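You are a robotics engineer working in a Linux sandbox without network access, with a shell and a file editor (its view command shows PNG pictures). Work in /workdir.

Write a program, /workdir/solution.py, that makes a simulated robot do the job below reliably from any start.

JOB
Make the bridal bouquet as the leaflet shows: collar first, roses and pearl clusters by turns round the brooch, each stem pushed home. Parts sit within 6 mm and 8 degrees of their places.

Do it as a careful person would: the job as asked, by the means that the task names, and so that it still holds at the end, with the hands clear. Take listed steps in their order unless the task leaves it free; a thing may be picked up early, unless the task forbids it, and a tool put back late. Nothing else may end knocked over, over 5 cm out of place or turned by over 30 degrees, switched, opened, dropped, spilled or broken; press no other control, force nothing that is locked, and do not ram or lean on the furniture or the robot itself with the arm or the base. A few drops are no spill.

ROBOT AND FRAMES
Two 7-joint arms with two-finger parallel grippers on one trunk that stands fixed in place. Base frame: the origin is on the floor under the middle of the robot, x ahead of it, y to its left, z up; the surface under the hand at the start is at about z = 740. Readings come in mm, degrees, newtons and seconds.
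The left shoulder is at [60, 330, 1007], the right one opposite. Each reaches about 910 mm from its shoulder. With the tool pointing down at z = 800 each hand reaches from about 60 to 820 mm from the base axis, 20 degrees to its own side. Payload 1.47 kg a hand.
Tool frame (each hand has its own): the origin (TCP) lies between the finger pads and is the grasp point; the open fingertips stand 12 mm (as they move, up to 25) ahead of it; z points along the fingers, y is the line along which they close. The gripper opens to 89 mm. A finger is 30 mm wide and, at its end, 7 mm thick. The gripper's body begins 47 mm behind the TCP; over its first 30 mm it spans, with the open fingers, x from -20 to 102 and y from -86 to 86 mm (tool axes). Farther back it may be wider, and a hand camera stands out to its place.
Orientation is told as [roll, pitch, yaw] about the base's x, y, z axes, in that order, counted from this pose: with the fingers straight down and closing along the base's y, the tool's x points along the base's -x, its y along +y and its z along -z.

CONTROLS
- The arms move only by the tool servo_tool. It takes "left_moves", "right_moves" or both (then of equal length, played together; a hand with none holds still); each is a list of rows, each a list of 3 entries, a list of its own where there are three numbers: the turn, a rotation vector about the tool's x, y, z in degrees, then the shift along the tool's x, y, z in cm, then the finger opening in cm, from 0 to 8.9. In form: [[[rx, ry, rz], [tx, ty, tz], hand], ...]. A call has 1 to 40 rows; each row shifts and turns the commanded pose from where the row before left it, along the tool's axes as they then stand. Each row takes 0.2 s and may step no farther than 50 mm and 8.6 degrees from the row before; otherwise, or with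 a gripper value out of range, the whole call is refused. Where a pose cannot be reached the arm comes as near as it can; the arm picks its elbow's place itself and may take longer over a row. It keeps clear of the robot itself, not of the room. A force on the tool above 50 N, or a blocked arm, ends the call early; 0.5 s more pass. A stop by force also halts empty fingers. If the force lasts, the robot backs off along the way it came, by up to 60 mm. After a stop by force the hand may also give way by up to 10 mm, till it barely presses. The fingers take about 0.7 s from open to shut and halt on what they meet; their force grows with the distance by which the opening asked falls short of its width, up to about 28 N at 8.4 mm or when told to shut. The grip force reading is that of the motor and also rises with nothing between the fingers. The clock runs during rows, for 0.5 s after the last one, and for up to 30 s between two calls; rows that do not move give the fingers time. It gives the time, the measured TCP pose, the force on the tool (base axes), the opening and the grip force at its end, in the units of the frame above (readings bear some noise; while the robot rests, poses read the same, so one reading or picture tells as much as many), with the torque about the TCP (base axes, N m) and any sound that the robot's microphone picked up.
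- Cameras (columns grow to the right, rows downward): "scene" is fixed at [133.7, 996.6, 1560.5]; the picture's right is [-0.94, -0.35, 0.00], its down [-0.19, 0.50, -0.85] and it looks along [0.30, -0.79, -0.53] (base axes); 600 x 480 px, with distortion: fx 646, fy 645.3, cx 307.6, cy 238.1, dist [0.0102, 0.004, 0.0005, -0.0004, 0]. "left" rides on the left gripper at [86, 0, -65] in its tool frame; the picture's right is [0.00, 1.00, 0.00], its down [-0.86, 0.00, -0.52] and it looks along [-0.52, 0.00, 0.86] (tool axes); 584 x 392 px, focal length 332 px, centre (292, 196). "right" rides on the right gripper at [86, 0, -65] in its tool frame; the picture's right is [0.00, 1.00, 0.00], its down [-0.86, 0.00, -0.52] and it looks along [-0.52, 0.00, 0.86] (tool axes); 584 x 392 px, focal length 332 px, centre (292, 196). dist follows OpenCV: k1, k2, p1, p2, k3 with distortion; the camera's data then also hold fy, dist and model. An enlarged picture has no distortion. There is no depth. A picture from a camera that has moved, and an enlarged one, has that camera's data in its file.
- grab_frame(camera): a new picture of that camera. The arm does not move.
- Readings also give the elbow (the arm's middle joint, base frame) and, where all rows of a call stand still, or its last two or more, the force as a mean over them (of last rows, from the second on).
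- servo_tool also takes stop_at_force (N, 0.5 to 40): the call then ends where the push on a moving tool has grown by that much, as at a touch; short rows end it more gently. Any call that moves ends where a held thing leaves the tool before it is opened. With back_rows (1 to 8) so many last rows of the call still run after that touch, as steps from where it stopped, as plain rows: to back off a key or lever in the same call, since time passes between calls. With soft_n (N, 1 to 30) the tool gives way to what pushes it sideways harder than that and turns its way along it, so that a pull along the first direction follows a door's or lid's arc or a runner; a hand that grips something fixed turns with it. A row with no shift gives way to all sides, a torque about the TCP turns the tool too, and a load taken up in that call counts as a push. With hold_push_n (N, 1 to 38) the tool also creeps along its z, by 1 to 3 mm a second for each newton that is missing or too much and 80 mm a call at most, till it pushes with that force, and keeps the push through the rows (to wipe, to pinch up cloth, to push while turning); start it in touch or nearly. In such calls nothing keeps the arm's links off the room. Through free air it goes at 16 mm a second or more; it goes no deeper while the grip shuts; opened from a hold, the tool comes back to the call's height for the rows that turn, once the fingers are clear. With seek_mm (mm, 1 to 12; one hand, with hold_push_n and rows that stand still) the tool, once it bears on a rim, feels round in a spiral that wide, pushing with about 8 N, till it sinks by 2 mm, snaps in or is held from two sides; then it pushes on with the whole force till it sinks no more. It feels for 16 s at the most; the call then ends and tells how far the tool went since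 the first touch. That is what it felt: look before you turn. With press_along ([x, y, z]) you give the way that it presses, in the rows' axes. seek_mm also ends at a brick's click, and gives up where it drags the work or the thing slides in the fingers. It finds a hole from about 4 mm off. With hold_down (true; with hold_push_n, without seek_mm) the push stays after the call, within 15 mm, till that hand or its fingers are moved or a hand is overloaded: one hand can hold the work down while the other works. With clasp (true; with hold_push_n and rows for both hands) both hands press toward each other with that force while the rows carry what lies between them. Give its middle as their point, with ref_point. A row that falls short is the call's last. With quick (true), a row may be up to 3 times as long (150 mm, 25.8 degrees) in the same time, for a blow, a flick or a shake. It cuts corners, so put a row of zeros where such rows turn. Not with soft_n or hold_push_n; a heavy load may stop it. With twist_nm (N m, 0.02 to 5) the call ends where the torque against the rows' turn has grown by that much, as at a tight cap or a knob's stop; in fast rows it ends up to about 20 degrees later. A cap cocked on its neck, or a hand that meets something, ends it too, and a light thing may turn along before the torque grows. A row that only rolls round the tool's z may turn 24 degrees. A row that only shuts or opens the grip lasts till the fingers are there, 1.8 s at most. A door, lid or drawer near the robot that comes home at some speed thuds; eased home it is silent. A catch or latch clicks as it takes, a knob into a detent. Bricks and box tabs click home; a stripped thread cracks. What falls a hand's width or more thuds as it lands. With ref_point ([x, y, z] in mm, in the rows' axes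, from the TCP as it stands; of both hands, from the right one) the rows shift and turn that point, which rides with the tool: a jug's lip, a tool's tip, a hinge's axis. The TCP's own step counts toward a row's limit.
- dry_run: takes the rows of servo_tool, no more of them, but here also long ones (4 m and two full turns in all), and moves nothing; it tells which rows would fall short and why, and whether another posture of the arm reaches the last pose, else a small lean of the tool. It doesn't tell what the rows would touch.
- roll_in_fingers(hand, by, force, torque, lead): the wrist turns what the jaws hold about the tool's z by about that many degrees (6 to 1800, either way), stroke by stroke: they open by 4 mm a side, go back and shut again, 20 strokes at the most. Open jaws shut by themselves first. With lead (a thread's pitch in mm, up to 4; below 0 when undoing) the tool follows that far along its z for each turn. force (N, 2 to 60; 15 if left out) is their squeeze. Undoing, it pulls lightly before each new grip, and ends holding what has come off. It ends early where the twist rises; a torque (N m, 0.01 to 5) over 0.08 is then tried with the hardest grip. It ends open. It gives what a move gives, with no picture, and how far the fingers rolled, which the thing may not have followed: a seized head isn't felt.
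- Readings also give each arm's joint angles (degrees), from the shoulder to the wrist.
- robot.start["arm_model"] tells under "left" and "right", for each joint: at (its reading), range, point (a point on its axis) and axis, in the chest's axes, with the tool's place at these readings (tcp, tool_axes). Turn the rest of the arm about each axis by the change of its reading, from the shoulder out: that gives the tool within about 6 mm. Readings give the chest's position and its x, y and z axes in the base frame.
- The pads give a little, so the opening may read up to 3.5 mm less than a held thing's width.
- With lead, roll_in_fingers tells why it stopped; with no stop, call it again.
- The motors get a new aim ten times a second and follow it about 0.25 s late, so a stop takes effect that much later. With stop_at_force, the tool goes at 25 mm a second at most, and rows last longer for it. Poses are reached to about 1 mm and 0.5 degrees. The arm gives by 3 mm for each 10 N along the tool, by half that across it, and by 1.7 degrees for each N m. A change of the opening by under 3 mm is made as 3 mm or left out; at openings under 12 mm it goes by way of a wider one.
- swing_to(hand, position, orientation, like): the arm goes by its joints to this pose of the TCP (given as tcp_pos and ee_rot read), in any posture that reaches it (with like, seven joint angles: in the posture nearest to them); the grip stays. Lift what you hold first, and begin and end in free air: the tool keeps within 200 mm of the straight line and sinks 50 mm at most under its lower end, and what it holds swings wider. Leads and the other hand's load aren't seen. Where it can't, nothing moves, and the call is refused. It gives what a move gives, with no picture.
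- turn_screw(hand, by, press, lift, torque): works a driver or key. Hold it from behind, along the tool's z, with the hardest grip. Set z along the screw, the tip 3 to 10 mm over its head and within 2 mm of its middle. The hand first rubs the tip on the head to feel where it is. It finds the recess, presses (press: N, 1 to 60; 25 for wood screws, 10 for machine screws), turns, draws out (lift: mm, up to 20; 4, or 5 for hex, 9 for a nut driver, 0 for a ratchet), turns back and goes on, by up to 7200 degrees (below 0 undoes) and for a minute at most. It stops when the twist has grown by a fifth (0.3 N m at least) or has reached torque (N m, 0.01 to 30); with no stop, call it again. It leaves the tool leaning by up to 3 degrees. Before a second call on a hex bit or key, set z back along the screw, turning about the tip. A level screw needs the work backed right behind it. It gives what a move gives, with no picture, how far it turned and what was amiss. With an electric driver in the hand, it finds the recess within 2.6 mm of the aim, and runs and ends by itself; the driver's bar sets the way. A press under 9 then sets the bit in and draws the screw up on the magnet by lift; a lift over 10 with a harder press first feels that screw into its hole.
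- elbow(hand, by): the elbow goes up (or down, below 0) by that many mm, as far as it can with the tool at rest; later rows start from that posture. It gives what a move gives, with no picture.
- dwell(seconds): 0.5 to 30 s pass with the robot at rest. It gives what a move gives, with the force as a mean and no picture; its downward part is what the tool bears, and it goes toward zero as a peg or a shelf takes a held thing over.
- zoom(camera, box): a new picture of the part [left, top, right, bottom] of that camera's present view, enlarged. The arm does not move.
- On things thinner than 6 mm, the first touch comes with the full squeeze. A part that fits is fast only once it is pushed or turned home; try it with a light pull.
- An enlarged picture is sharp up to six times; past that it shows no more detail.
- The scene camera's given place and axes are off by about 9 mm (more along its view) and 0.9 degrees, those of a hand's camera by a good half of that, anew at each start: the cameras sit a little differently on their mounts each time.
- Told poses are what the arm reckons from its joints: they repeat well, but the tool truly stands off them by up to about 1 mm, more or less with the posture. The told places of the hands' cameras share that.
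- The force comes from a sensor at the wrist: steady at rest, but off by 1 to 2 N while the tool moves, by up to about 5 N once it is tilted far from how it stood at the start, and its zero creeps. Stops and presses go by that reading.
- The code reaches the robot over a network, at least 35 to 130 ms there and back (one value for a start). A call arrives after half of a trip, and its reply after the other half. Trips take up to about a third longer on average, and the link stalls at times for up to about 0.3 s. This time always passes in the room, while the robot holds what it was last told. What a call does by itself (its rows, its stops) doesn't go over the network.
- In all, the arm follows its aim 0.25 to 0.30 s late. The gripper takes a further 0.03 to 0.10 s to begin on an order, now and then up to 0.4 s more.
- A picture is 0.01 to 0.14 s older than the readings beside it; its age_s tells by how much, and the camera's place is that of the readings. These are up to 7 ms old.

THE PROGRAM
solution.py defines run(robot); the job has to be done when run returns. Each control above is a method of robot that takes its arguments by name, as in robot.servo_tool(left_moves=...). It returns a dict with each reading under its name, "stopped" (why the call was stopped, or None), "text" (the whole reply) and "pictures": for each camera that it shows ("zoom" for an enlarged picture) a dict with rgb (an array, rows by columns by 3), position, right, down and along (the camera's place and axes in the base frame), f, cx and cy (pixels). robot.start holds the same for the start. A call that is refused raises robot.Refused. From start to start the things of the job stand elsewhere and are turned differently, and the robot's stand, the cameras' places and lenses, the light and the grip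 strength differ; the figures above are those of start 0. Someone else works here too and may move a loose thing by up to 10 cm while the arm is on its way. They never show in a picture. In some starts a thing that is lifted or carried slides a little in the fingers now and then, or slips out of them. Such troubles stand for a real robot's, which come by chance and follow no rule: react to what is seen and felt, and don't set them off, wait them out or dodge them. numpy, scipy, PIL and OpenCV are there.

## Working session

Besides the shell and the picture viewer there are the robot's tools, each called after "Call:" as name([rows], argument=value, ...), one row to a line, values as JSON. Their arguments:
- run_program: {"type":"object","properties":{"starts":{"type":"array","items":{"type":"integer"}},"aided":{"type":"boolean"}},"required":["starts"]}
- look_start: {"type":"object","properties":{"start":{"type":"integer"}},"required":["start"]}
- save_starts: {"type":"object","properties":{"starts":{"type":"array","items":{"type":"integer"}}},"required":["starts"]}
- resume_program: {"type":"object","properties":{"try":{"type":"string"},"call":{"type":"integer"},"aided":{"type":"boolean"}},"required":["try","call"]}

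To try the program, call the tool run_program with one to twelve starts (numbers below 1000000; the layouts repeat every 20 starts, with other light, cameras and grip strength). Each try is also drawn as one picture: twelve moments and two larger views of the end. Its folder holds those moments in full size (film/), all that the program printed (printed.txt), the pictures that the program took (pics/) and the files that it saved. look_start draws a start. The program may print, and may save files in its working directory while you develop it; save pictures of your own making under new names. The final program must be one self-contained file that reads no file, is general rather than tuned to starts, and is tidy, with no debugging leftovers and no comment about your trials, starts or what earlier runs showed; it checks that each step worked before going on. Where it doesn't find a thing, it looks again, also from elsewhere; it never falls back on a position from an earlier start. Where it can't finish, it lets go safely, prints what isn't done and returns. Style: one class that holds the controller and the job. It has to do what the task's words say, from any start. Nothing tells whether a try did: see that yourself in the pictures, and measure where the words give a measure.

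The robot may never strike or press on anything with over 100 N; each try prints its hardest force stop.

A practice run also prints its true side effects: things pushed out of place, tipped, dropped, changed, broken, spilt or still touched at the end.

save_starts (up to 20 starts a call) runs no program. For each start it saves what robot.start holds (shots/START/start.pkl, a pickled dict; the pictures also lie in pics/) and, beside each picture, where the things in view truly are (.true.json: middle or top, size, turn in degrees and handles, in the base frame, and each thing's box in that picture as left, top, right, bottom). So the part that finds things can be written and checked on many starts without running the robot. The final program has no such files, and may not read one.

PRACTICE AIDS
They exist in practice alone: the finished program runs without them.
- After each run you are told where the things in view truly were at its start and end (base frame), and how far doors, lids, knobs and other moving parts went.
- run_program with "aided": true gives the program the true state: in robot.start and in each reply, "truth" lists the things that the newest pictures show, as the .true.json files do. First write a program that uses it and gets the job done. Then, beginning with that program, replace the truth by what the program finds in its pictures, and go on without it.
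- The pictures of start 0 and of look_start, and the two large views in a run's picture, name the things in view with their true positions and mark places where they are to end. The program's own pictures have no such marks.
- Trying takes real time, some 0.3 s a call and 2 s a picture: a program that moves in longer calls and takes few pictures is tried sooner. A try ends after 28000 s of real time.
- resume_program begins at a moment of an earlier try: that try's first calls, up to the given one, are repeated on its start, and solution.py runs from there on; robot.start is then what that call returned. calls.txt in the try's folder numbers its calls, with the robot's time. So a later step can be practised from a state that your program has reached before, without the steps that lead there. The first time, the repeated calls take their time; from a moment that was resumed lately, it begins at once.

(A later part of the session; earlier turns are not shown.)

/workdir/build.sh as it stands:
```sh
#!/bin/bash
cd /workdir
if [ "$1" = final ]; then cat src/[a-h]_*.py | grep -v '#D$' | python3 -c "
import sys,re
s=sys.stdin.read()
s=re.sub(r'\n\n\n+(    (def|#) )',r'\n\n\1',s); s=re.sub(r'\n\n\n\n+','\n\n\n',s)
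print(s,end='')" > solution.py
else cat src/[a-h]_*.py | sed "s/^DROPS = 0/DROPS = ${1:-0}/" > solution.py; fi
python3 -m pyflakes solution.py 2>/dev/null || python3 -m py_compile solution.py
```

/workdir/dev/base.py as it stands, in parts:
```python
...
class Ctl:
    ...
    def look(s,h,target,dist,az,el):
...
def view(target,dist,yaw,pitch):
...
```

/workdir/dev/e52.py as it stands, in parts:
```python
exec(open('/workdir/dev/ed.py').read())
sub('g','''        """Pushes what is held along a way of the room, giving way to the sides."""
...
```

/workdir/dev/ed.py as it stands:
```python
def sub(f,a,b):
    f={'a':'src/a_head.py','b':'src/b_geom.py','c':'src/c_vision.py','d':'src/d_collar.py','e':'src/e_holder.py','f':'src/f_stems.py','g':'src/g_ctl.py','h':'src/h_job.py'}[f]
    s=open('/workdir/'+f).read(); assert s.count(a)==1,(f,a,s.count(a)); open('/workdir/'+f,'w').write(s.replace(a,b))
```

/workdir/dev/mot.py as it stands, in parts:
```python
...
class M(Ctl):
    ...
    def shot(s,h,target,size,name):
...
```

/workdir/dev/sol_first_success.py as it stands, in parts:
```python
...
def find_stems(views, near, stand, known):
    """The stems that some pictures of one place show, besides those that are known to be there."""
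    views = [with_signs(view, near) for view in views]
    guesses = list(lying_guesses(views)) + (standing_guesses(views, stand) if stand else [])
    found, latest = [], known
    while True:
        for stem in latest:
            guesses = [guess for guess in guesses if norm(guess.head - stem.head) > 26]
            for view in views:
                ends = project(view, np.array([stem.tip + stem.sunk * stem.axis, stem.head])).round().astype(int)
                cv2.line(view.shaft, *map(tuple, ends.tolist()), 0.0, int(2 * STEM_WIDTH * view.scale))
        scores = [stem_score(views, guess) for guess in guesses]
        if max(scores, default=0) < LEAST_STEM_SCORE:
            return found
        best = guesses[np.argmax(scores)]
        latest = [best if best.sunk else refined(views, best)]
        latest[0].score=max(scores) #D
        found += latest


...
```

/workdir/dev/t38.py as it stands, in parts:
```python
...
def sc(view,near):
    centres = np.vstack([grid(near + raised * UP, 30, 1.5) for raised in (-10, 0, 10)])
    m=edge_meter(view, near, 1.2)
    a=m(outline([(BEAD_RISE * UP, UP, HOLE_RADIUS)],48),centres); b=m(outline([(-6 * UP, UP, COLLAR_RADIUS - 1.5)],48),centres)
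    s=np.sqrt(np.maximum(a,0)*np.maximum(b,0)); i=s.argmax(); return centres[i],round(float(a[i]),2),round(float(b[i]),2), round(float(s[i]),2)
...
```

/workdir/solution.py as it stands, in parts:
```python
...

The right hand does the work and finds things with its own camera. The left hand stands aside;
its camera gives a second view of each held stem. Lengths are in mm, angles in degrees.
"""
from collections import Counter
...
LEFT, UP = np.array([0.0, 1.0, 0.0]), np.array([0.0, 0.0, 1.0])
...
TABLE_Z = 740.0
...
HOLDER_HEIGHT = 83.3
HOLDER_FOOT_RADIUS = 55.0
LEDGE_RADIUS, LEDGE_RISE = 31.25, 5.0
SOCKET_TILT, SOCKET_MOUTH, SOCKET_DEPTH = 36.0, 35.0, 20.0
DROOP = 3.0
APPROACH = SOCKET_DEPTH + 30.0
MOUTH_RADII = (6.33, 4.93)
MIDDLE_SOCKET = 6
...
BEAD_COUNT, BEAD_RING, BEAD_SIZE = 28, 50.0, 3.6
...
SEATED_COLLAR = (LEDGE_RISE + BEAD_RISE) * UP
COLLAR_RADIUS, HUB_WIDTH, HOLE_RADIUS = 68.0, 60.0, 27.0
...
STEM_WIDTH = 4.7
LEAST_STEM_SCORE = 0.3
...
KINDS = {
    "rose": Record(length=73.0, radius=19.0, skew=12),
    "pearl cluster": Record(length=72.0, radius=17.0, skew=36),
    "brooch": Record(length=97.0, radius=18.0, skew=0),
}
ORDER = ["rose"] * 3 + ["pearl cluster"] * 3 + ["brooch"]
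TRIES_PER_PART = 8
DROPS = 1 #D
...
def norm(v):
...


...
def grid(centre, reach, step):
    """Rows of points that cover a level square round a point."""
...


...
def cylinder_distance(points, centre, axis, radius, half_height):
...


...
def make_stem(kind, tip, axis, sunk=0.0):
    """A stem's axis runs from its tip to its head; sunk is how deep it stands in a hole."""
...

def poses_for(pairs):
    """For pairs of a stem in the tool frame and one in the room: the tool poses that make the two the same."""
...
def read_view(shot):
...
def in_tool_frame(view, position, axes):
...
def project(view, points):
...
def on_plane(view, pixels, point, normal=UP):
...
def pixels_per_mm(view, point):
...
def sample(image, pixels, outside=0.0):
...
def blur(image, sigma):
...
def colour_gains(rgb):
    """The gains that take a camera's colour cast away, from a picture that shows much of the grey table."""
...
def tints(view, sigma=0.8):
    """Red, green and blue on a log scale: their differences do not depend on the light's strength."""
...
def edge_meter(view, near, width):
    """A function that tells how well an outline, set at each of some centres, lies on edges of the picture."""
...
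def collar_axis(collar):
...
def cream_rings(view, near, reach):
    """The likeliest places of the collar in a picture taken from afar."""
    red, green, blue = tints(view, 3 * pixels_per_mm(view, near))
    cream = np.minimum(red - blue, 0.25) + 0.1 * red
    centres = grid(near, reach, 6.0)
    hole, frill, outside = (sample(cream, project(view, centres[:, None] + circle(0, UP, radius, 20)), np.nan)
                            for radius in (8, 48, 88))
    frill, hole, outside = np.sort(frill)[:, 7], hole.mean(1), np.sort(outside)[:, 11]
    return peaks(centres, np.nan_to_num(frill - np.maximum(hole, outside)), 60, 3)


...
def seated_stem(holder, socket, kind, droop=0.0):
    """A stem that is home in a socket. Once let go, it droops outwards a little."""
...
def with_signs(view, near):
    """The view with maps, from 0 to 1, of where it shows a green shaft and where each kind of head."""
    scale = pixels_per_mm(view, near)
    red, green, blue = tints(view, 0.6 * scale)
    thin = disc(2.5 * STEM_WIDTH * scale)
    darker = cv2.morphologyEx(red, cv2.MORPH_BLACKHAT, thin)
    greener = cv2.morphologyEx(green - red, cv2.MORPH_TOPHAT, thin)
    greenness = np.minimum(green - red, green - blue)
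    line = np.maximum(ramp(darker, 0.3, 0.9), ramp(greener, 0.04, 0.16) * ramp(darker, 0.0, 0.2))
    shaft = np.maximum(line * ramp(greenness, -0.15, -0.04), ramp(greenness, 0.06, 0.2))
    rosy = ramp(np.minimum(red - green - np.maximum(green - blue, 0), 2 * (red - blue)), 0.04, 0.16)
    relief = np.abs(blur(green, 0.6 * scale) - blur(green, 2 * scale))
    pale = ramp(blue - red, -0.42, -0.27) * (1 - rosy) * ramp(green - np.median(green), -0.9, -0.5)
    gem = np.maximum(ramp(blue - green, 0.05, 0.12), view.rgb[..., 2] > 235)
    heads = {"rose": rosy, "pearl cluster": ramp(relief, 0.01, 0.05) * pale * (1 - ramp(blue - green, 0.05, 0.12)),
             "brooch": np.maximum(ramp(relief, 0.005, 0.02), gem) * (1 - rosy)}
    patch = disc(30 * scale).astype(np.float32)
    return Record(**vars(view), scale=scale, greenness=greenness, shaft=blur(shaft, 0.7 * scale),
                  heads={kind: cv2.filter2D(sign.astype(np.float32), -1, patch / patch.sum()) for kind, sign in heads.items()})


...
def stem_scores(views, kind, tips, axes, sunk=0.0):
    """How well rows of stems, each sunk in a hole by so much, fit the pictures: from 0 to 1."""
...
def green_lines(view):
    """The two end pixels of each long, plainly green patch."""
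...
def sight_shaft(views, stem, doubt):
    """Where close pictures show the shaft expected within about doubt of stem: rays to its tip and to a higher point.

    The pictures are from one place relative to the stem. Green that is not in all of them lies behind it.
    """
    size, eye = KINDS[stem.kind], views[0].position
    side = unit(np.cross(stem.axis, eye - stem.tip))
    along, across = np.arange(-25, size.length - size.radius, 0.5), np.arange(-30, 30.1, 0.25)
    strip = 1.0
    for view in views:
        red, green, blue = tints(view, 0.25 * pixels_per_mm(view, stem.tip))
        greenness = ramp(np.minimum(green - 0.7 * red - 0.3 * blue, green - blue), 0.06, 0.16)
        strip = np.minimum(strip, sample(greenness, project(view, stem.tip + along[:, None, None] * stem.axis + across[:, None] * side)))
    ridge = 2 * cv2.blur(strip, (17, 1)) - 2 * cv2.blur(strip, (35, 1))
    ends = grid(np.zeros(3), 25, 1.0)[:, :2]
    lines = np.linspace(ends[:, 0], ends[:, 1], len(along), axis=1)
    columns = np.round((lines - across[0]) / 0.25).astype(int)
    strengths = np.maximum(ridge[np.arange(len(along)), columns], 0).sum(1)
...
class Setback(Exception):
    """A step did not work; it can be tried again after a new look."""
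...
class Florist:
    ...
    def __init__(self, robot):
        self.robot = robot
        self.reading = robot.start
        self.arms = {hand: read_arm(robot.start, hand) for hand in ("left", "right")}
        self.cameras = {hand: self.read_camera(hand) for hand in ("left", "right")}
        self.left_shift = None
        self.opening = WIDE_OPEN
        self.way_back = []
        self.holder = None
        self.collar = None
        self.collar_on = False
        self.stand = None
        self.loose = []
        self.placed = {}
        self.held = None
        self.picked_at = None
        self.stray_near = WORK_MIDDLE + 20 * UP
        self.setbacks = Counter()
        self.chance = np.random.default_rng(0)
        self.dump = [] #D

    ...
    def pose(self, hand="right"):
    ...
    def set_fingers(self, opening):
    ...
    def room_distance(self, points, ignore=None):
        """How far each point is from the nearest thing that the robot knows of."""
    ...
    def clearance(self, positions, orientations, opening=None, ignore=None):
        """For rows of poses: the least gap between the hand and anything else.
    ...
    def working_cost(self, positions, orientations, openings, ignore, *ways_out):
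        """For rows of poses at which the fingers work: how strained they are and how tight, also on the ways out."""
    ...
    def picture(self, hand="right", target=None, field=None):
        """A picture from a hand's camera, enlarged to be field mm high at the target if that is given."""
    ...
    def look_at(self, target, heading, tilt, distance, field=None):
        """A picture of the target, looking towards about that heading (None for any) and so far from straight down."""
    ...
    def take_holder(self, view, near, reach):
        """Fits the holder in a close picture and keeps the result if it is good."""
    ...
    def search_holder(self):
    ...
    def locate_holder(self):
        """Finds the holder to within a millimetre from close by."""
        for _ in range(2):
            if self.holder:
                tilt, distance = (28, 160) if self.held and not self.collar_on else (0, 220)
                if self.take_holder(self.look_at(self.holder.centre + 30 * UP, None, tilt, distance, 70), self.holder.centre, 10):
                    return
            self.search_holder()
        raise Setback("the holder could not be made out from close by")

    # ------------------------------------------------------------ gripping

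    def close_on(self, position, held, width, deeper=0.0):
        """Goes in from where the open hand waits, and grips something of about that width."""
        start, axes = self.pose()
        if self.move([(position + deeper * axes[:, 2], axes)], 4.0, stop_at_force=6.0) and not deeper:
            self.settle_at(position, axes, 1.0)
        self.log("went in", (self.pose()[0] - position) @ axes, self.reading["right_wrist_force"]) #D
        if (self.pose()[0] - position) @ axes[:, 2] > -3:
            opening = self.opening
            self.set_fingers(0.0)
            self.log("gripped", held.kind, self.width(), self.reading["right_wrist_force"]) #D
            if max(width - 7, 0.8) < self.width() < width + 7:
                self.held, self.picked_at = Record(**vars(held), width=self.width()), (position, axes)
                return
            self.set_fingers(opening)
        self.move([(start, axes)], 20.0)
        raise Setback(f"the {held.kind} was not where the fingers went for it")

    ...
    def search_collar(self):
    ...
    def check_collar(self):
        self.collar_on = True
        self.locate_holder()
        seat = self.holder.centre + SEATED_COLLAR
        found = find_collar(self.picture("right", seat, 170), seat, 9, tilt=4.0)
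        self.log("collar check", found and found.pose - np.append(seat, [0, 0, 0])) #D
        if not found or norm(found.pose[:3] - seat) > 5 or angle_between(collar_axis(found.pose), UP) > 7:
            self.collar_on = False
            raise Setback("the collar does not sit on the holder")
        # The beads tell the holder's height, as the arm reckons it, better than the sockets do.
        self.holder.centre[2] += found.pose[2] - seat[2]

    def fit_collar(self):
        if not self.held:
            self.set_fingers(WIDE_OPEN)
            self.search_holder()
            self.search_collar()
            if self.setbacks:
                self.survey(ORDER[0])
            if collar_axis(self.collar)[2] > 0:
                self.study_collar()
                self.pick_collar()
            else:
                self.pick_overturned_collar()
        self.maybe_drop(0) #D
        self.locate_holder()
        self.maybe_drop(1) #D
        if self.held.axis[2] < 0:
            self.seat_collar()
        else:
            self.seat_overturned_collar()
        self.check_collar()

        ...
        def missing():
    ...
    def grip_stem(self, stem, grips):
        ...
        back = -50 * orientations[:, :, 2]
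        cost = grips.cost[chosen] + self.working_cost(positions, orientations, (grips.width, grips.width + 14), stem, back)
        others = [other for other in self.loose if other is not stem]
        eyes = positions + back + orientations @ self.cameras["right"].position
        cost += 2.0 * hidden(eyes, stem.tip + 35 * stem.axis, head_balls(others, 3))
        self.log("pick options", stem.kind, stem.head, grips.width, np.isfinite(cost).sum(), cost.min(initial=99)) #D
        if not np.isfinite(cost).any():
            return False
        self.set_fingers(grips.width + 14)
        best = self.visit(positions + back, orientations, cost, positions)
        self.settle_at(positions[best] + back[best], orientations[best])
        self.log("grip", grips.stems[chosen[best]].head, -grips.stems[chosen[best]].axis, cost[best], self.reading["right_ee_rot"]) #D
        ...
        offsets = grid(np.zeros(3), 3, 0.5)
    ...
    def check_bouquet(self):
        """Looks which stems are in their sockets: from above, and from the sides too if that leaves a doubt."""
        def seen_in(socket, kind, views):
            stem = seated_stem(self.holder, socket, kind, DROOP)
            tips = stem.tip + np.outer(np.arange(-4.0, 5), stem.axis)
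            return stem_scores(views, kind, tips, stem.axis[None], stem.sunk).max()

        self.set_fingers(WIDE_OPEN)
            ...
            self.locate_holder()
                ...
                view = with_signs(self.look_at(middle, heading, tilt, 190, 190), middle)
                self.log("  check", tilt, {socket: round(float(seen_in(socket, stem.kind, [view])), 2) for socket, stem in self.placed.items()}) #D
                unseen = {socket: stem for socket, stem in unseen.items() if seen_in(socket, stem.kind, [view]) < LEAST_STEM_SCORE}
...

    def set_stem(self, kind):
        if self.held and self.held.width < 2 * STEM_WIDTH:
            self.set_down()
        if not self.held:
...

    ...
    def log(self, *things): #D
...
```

```bash
cd /workdir && cp -r src src_bak_032 && grep -v '#D$' src/[a-h]_*.py | awk '{i=index($0,":"); l=substr($0,i+1); if (length(l)>120) print substr($0,5,1) "|" l}'
```

```text
b|            cost.append(((pitch - 12) / 90) ** 2 + 0.3 * min(-pitch / 12, 2) * (pitch < 0) + abs(skew) / 40 + (ahead / 20) ** 2)
d|    votes = sum((np.exp(-0.5 * ((norm(centres - spot) - BEAD_RING) / 3) ** 2) for spot in spots), np.zeros(len(centres)))
d|    centres, meter = np.vstack([grid(near + raised * UP, 30, 1.5) for raised in (-10, 0, 10)]), edge_meter(view, near, 1.2)
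f|                  heads={kind: cv2.filter2D(sign.astype(np.float32), -1, patch / patch.sum()) for kind, sign in heads.items()})
f|    foot, head = map(tuple, project(view, np.array([stem.tip + stem.sunk * stem.axis, stem.head])).round().astype(int).tolist())
f|    heights, rises = (values.ravel() for values in np.meshgrid(TABLE_Z + np.arange(1.0, 150, 3), np.arange(-78.0, 45, 3)))
f|    return sorted((on_plane(view, ends.mean(0), near) for ends in green_lines(view)), key=lambda spot: norm(spot - near))
f|        strip = np.minimum(strip, sample(greenness, project(view, stem.tip + along[:, None, None] * stem.axis + across[:, None] * side)))
f|        return np.concatenate(parts + [(stem.head - expected.head) / 6, change[3:5] / 20, (change[5:] - shift) / shift_doubt])
g|            distances.append(cylinder_distance(points, self.collar[:3] - 2 * UP, collar_axis(self.collar), COLLAR_RADIUS, 11))
g|            for radius, low, high in ((HOLDER_FOOT_RADIUS, -HOLDER_HEIGHT, -72), (18, -72, 0), (32, -4, 12), (24, 12, SOCKET_MOUTH)):
g|                distances.append(cylinder_distance(points, self.holder.centre + (low + high) / 2 * UP, UP, radius, (high - low) / 2))
g|            slope = 0.9 * (max(back + [self.holder.centre[0] + HOLDER_FOOT_RADIUS]) + 15 + 0.5 * height - points[..., 0])
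g|                gap = np.minimum(gap, self.clearance(positions[rows] + share * way[rows], orientations[rows], max(openings), ignore))
g|        return Record(**vars(in_tool_frame(read_view(shot), *self.pose(hand))), gains=colour_gains(shot["rgb"]), fix=np.zeros(6))
h|        for forward_step, side_step in ((0, 0), (0, -1), (0, 1), (0.6, 0), (-0.6, 0), (0.6, -1), (0.6, 1), (-0.6, -1), (-0.6, 1)):
h|                if self.take_holder(self.look_at(self.holder.centre + 30 * UP, None, tilt, distance, 70), self.holder.centre, 10):
h|            positions, orientations = poses_for([(self.held, make_stem(self.held.kind, *pair)) for pair in zip(tips, axes)])
h|                    if missing() and self.room_distance(spot + 30 * UP) > -25 and all(norm(spot - other) > 40 for other in tried):
h|        positions, orientations = poses_for(product(grips, [seated_stem(self.holder, socket, kind) for socket in sockets]))
h|        cost[upright] = self.working_cost(positions[upright], orientations[upright], (2 * KINDS[kind].radius + 9,), None,
h|        cost = grips.cost[chosen] + self.working_cost(positions, orientations, (grips.width, grips.width + 14), stem, back)
h|        return in_tool_frame(self.picture(hand, position + axes @ (self.held.tip + 20 * self.held.axis), 110), position, axes)
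h|                unseen = {socket: stem for socket, stem in unseen.items() if seen_in(socket, stem.kind, [view]) < LEAST_STEM_SCORE}
```

```bash
cd /workdir && cat > dev/e53.py <<'EOF'
exec(open('/workdir/dev/ed.py').read())
sub('a','''The right hand does the work and finds things with its own camera. The left hand stands aside;
its camera gives a second view of each held stem. Lengths are in mm, angles in degrees.
''','''The right hand does the work and finds things with its own camera. The left hand stands aside:
its camera gives a second view of each held stem, and it helps to right a collar that lies upside down.
Every step is checked by picture or by touch; one that fails is tried again after a new look.
Lengths are in mm, angles in degrees, forces in newtons.
''')
sub('a','''LEDGE_RADIUS, LEDGE_RISE = 31.25, 5.0
SOCKET_TILT, SOCKET_MOUTH, SOCKET_DEPTH = 36.0, 35.0, 20.0
''','''LEDGE_RADIUS, LEDGE_RISE = 31.25, 5.0
SOCKET_TILT, SOCKET_MOUTH, SOCKET_DEPTH = 36.0, 35.0, 20.0
# Its foot, handle, ledge and sockets as cylinders: radius, bottom and top.
HOLDER_SHAPE = ((HOLDER_FOOT_RADIUS, -HOLDER_HEIGHT, -72), (18, -72, 0), (32, -4, 12), (24, 12, SOCKET_MOUTH))
''')
sub('a','TRIES_PER_PART = 8','TRIES_PER_PART = 10')
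sub('b','''            cost.append(((pitch - 12) / 90) ** 2 + 0.3 * min(-pitch / 12, 2) * (pitch < 0) + abs(skew) / 40 + (ahead / 20) ** 2)
''','''            out_of_sight = np.clip(-pitch / 12, 0, 2)
            cost.append(((pitch - 12) / 90) ** 2 + 0.3 * out_of_sight + abs(skew) / 40 + (ahead / 20) ** 2)
''')
sub('d','''    votes = sum((np.exp(-0.5 * ((norm(centres - spot) - BEAD_RING) / 3) ** 2) for spot in spots), np.zeros(len(centres)))
''','''    votes = np.exp(-0.5 * ((norm(centres[:, None] - spots) - BEAD_RING) / 3) ** 2).sum(1)
''')
sub('d','''    centres, meter = np.vstack([grid(near + raised * UP, 30, 1.5) for raised in (-10, 0, 10)]), edge_meter(view, near, 1.2)
''','''    centres = np.vstack([grid(near + raised * UP, 30, 1.5) for raised in (-10, 0, 10)])
    meter = edge_meter(view, near, 1.2)
''')
sub('f','''    return Record(**vars(view), scale=scale, greenness=greenness, shaft=blur(shaft, 0.7 * scale),
                  heads={kind: cv2.filter2D(sign.astype(np.float32), -1, patch / patch.sum()) for kind, sign in heads.items()})
''','''    heads = {kind: cv2.filter2D(sign.astype(np.float32), -1, patch / patch.sum()) for kind, sign in heads.items()}
    return Record(**vars(view), scale=scale, greenness=greenness, shaft=blur(shaft, 0.7 * scale), heads=heads)
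''')
sub('f','''    foot, head = map(tuple, project(view, np.array([stem.tip + stem.sunk * stem.axis, stem.head])).round().astype(int).tolist())
''','''    ends = project(view, np.array([stem.tip + stem.sunk * stem.axis, stem.head]))
    foot, head = map(tuple, ends.round().astype(int).tolist())
''')
sub('f','''    heights, rises = (values.ravel() for values in np.meshgrid(TABLE_Z + np.arange(1.0, 150, 3), np.arange(-78.0, 45, 3)))
''','''    heights, rises = map(np.ravel, np.meshgrid(TABLE_Z + np.arange(1.0, 150, 3), np.arange(-78.0, 45, 3)))
''')
sub('f','''    return sorted((on_plane(view, ends.mean(0), near) for ends in green_lines(view)), key=lambda spot: norm(spot - near))
''','''    spots = [on_plane(view, ends.mean(0), near) for ends in green_lines(view)]
    return sorted(spots, key=lambda spot: norm(spot - near))
''')
sub('f','''    strip = 1.0
''','''    places, strip = stem.tip + along[:, None, None] * stem.axis + across[:, None] * side, 1.0
''')
sub('f','''sample(greenness, project(view, stem.tip + along[:, None, None] * stem.axis + across[:, None] * side)))''','''sample(greenness, project(view, places)))''')
sub('f','''        return np.concatenate(parts + [(stem.head - expected.head) / 6, change[3:5] / 20, (change[5:] - shift) / shift_doubt])
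''','''        parts += [(stem.head - expected.head) / 6, change[3:5] / 20, (change[5:] - shift) / shift_doubt]
        return np.concatenate(parts)
''')
sub('g','''            distances.append(cylinder_distance(points, self.collar[:3] - 2 * UP, collar_axis(self.collar), COLLAR_RADIUS, 11))
''','''            middle = self.collar[:3] - 2 * UP
            distances.append(cylinder_distance(points, middle, collar_axis(self.collar), COLLAR_RADIUS, 11))
''')
sub('g','''            for radius, low, high in ((HOLDER_FOOT_RADIUS, -HOLDER_HEIGHT, -72), (18, -72, 0), (32, -4, 12), (24, 12, SOCKET_MOUTH)):
                distances.append(cylinder_distance(points, self.holder.centre + (low + high) / 2 * UP, UP, radius, (high - low) / 2))
''','''            for radius, low, high in HOLDER_SHAPE:
                middle = self.holder.centre + (low + high) / 2 * UP
                distances.append(cylinder_distance(points, middle, UP, radius, (high - low) / 2))
            back.append(self.holder.centre[0] + HOLDER_FOOT_RADIUS)
''')
sub('g','''(max(back + [self.holder.centre[0] + HOLDER_FOOT_RADIUS]) + 15''','''(max(back) + 15''')
sub('g','''                gap = np.minimum(gap, self.clearance(positions[rows] + share * way[rows], orientations[rows], max(openings), ignore))
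''','''                passing = positions[rows] + share * way[rows]
                gap = np.minimum(gap, self.clearance(passing, orientations[rows], max(openings), ignore))
''')
sub('g','''        return Record(**vars(in_tool_frame(read_view(shot), *self.pose(hand))), gains=colour_gains(shot["rgb"]), fix=np.zeros(6))
''','''        view = in_tool_frame(read_view(shot), *self.pose(hand))
        return Record(**vars(view), gains=colour_gains(view.rgb), fix=np.zeros(6))
''')
sub('h','''        for forward_step, side_step in ((0, 0), (0, -1), (0, 1), (0.6, 0), (-0.6, 0), (0.6, -1), (0.6, 1), (-0.6, -1), (-0.6, 1)):
            place = expected + spacing * np.array([forward_step, side_step, 0])
''','''        for ahead, aside in ((0, 0), (0, -1), (0, 1), (1, 0), (-1, 0), (1, -1), (1, 1), (-1, -1), (-1, 1)):
            place = expected + spacing * np.array([0.6 * ahead, aside, 0])
''')
sub('h','''                if self.take_holder(self.look_at(self.holder.centre + 30 * UP, None, tilt, distance, 70), self.holder.centre, 10):
''','''                view = self.look_at(self.holder.centre + 30 * UP, None, tilt, distance, 70)
                if self.take_holder(view, self.holder.centre, 10):
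''')
sub('h','''            positions, orientations = poses_for([(self.held, make_stem(self.held.kind, *pair)) for pair in zip(tips, axes)])
''','''            lying = [make_stem(self.held.kind, tip, axis) for tip, axis in zip(tips, axes)]
            positions, orientations = poses_for(product([self.held], lying))
''')
sub('h','''                    if missing() and self.room_distance(spot + 30 * UP) > -25 and all(norm(spot - other) > 40 for other in tried):
''','''                    new = all(norm(spot - other) > 40 for other in tried)
                    if missing() and new and self.room_distance(spot + 30 * UP) > -25:
''')
sub('h','''        positions, orientations = poses_for(product(grips, [seated_stem(self.holder, socket, kind) for socket in sockets]))
''','''        homes = [seated_stem(self.holder, socket, kind) for socket in sockets]
        positions, orientations = poses_for(product(grips, homes))
''')
sub('h','''        cost[upright] = self.working_cost(positions[upright], orientations[upright], (2 * KINDS[kind].radius + 9,), None,
                                          -50''','''        openings = (2 * KINDS[kind].radius + 9,)
        cost[upright] = self.working_cost(positions[upright], orientations[upright], openings, None,
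                                          -50''')
sub('h','''        cost = grips.cost[chosen] + self.working_cost(positions, orientations, (grips.width, grips.width + 14), stem, back)
''','''        opening = grips.width + 14
        cost = grips.cost[chosen] + self.working_cost(positions, orientations, (grips.width, opening), stem, back)
''')
sub('h','self.set_fingers(grips.width + 14)','self.set_fingers(opening)')
sub('h','''        return in_tool_frame(self.picture(hand, position + axes @ (self.held.tip + 20 * self.held.axis), 110), position, axes)
''','''        shaft = position + axes @ (self.held.tip + 20 * self.held.axis)
        return in_tool_frame(self.picture(hand, shaft, 110), position, axes)
''')
sub('h','''        def seen_in(socket, kind, views):
            stem = seated_stem(self.holder, socket, kind, DROOP)
            tips = stem.tip + np.outer(np.arange(-4.0, 5), stem.axis)
            return stem_scores(views, kind, tips, stem.axis[None], stem.sunk).max()
''','''        def fit(stem, view):
            tips = stem.tip + np.outer(np.arange(-4.0, 5), stem.axis)
            return stem_scores([view], stem.kind, tips, stem.axis[None], stem.sunk).max()
''')
sub('h','''round(float(seen_in(socket, stem.kind, [view])), 2)''','''round(float(fit(stem, view)), 2)''')
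sub('h','''if seen_in(socket, stem.kind, [view]) < LEAST_STEM_SCORE}''','''if fit(stem, view) < LEAST_STEM_SCORE}''')
sub('h','''        if self.held and self.held.width < 2 * STEM_WIDTH:
''','''        """Does what is left to do for one stem. One that is held by its shaft has to be gripped anew."""
        if self.held and self.held.width < 2 * STEM_WIDTH:
''')
sub('h','''    def fit_collar(self):
''','''    def fit_collar(self):
        """Does what is left to do for the collar. After a setback, the stems may be in the way and are noted too."""
''')
EOF
python3 dev/e53.py && ./build.sh final && awk 'length>120{print FNR": "length}' solution.py; cat > dev/lint.py <<'EOF'
import ast,re,builtins,symtable
s=open('/workdir/solution.py').read(); t=ast.parse(s)
names=set()
for n in ast.walk(t):
    if isinstance(n,(ast.FunctionDef,ast.ClassDef)): names.add(n.name)
for n in t.body:
    if isinstance(n,ast.Assign):
        names|={x.id for tg in n.targets for x in ast.walk(tg) if isinstance(x,ast.Name)}
    if isinstance(n,(ast.Import,ast.ImportFrom)): names|={a.asname or a.name for a in n.names}
print('unused',[n for n in names if len(re.findall(r'\b'+n+r'\b',s))<2])
attrs=set(re.findall(r'self\.(\w+)',s)); print('once',[a for a in attrs if len(re.findall(r'self\.'+a+r'\b',s))<2 and f'def {a}(' not in s])
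def walk(tb):
    for sy in tb.get_symbols():
        if sy.is_global() and sy.is_referenced() and sy.get_name() not in names and not hasattr(builtins,sy.get_name()): print('undefined',tb.get_name(),sy.get_name())
    for c in tb.get_children(): walk(c)
walk(symtable.symtable(s,'s','exec'))
for f in ast.walk(t):
    if isinstance(f,ast.FunctionDef):
        st={x.id for x in ast.walk(f) if isinstance(x,ast.Name) and isinstance(x.ctx,ast.Store)}|{a.arg for a in f.args.args}
        ld={x.id for x in ast.walk(f) if isinstance(x,ast.Name) and isinstance(x.ctx,ast.Load)}
        if st-ld-{'_','self'}: print('unused local',f.name,st-ld-{'_','self'})
print([w for w in ('log(','dump','DROPS','#D','truth','open(') if re.search(r'(?<![.\w])'+re.escape(w),s) or 'self.'+w in s])
EOF
python3 dev/lint.py; tail -62 solution.py
```

```text
unused ['run', '__init__']
once []
unused local cream_rings {'green'}
[]
        self.set_fingers(WIDE_OPEN)
        if MIDDLE_SOCKET not in self.placed:
            self.locate_holder()
        middle = self.holder.centre + 60 * UP
        unseen = dict(self.placed)
        for heading, tilt in ((None, 0), (60, 35), (-60, 35), (0, 35)):
            if unseen and (tilt or MIDDLE_SOCKET not in self.placed):
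                view = with_signs(self.look_at(middle, heading, tilt, 190, 190), middle)
                unseen = {socket: stem for socket, stem in unseen.items() if fit(stem, view) < LEAST_STEM_SCORE}
        for socket in unseen:
            del self.placed[socket]
            self.loose = []
        if unseen:
            raise Setback("a stem is not in its socket")

    def set_stem(self, kind):
        """Does what is left to do for one stem. One that is held by its shaft has to be gripped anew."""
        if self.held and self.held.width < 2 * STEM_WIDTH:
            self.set_down()
        if not self.held:
            self.pick_stem(kind)
        self.measure_held_stem()
        self.seat_stem()
        self.check_bouquet()

    # ------------------------------------------------------------ the job

    def parts_left(self):
        parts = ([] if self.collar_on else ["collar"]) + ORDER
        for stem in self.placed.values():
            parts.remove(stem.kind)
        return parts

    def withdraw(self):
        """Sets down whatever is still in the hand and lifts the hand well clear of the work."""
        for _ in range(3):
            try:
                if self.held:
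                    self.set_down()
                self.look_at(WORK_MIDDLE, None, 15, 420)
                return
            except (Setback, self.robot.Refused) as setback:
                print(f"Setback while withdrawing: {setback}.")

    def make_bouquet(self):
        self.park_left_hand()
        while self.parts_left() and self.setbacks[len(self.parts_left())] < TRIES_PER_PART:
            part = self.held.kind if self.held else self.parts_left()[0]
            try:
                if part == "collar":
                    self.fit_collar()
                else:
                    self.set_stem(part)
            except (Setback, self.robot.Refused) as setback:
                self.setbacks[len(self.parts_left())] += 1
                print(f"Setback with the {part}: {setback}.")
        self.withdraw()
        print("Not done: " + ", ".join(self.parts_left()) + "." if self.parts_left() else "The bouquet is made.")


def run(robot):
    Florist(robot).make_bouquet()
```

```bash
cd /workdir && cat > dev/e54.py <<'EOF'
exec(open('/workdir/dev/ed.py').read())
sub('d','red, green, blue = tints(view, 3 * pixels_per_mm(view, near))','red, _, blue = tints(view, 3 * pixels_per_mm(view, near))')
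sub('h','''        self.collar_on = True
        self.locate_holder()
        seat = self.holder.centre + SEATED_COLLAR
''','''        """Looks whether the collar lies level and centred on the holder's ledge."""
        self.collar_on = True
        try:
            self.locate_holder()
        finally:
            self.collar_on = False
        seat = self.holder.centre + SEATED_COLLAR
''')
sub('h','''            self.collar_on = False
            raise Setback("the collar does not sit on the holder")
''','''            raise Setback("the collar does not sit on the holder")
        self.collar_on = True
''')
sub('h','''            self.search_holder()
            self.search_collar()
''','''            try:
                self.search_holder()
            except Setback:
                # A fallen collar may cover it. It is looked for again once the collar is lifted.
                if not self.holder:
                    raise
            self.search_collar()
''')
EOF
python3 dev/e54.py && ./build.sh final && python3 dev/lint.py && awk 'length>120{print FNR": "length}' solution.py; grep -n "#" solution.py | grep -v -- "-----" | cut -c1-170; sed -n '/def seat_overturned_collar/,/def study_collar/p' solution.py
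```

```text
unused ['__init__', 'run']
once []
[]
23:# Along this way of the tool frame the camera sees past whatever the hand holds.
25:# The forearm as balls, each so far from the wrist's centre along the fifth and the sixth joint's axis.
33:# The holder is located by the point where its sockets' axes meet.
38:# Its foot, handle, ledge and sockets as cylinders: radius, bottom and top.
46:# The collar is located by the middle of its ring of red beads.
56:# For each kind of stem: from its tip to the middle of its head, the head's radius, and how far
57:# the stem may point towards one finger when the head is gripped.
371:# Its pose is a row: x, y, z, tilt about x, tilt about y, and the bearing of a bead.
480:# Sockets 0 to 5 go round it; socket 6 is the one in the middle.
727:    # Seen from behind, the edge of the shaft's end stands out beyond its middle.
908:            # The leaflet leans back somewhere behind the work; all of that space is left alone.
992:        # After a setback the same step is tried in another way.
1196:            # The hand leans against the collar's axis, or it would not reach as far as the holder.
1292:        # The beads tell the holder's height, as the arm reckons it, better than the sockets do.
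1302:                # A fallen collar may cover it. It is looked for again once the collar is lifted.
1408:        # Unless the grip succeeds, all the loose stems have to be looked for again.
    def seat_overturned_collar(self):
        """Passes the overturned collar to the left hand, which takes it by the hub and sets it on the holder."""
        def bring_left_hand(centre, axis, gap, opening):
            # The hand leans against the collar's axis, or it would not reach as far as the holder.
            orientations = orientations_aiming(-turn([0, 25, 0]) @ UP, axis)
            self.swing_left(centre - fingertip_reach(HUB_WIDTH) * orientations[:, :, 2], orientations, gap * axis)
            self.shift_left(-gap * axis, opening, stop_at_force=5.0)

        self.visit(np.tile(HANDOVER_PLACE, (SPINS, 1)), orientations_aiming(self.held.axis, LEFT))
        try:
            bring_left_hand(self.pose()[0] + self.pose()[1] @ self.held.centre, LEFT, 60.0, HUB_WIDTH + 20)
            self.shift_left(0 * UP, 0.0)
            if abs(self.reading["left_gripper_width"] - HUB_WIDTH) > 5:
                raise Setback("the left hand did not get hold of the hub")
            self.let_go(12.0)
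            self.shift(-120 * LEFT, 40.0)
            self.visit(np.tile(self.holder.centre + [-60, -300, 230], (SPINS, 1)), orientations_aiming(UP, -UP))
            bring_left_hand(self.holder.centre + SEATED_COLLAR, UP, 140.0, 0.0)
            self.shift_left(0 * UP, 0.0, hold_push_n=8.0, soft_n=3.0, press_along=(-UP @ self.pose("left")[1]).tolist())
        finally:
            self.shift_left(0 * UP, HUB_WIDTH + 20)
            self.shift_left(-140 * self.pose("left")[1][:, 2], WIDE_OPEN)
            self.park_left_hand()

    def study_collar(self):
```

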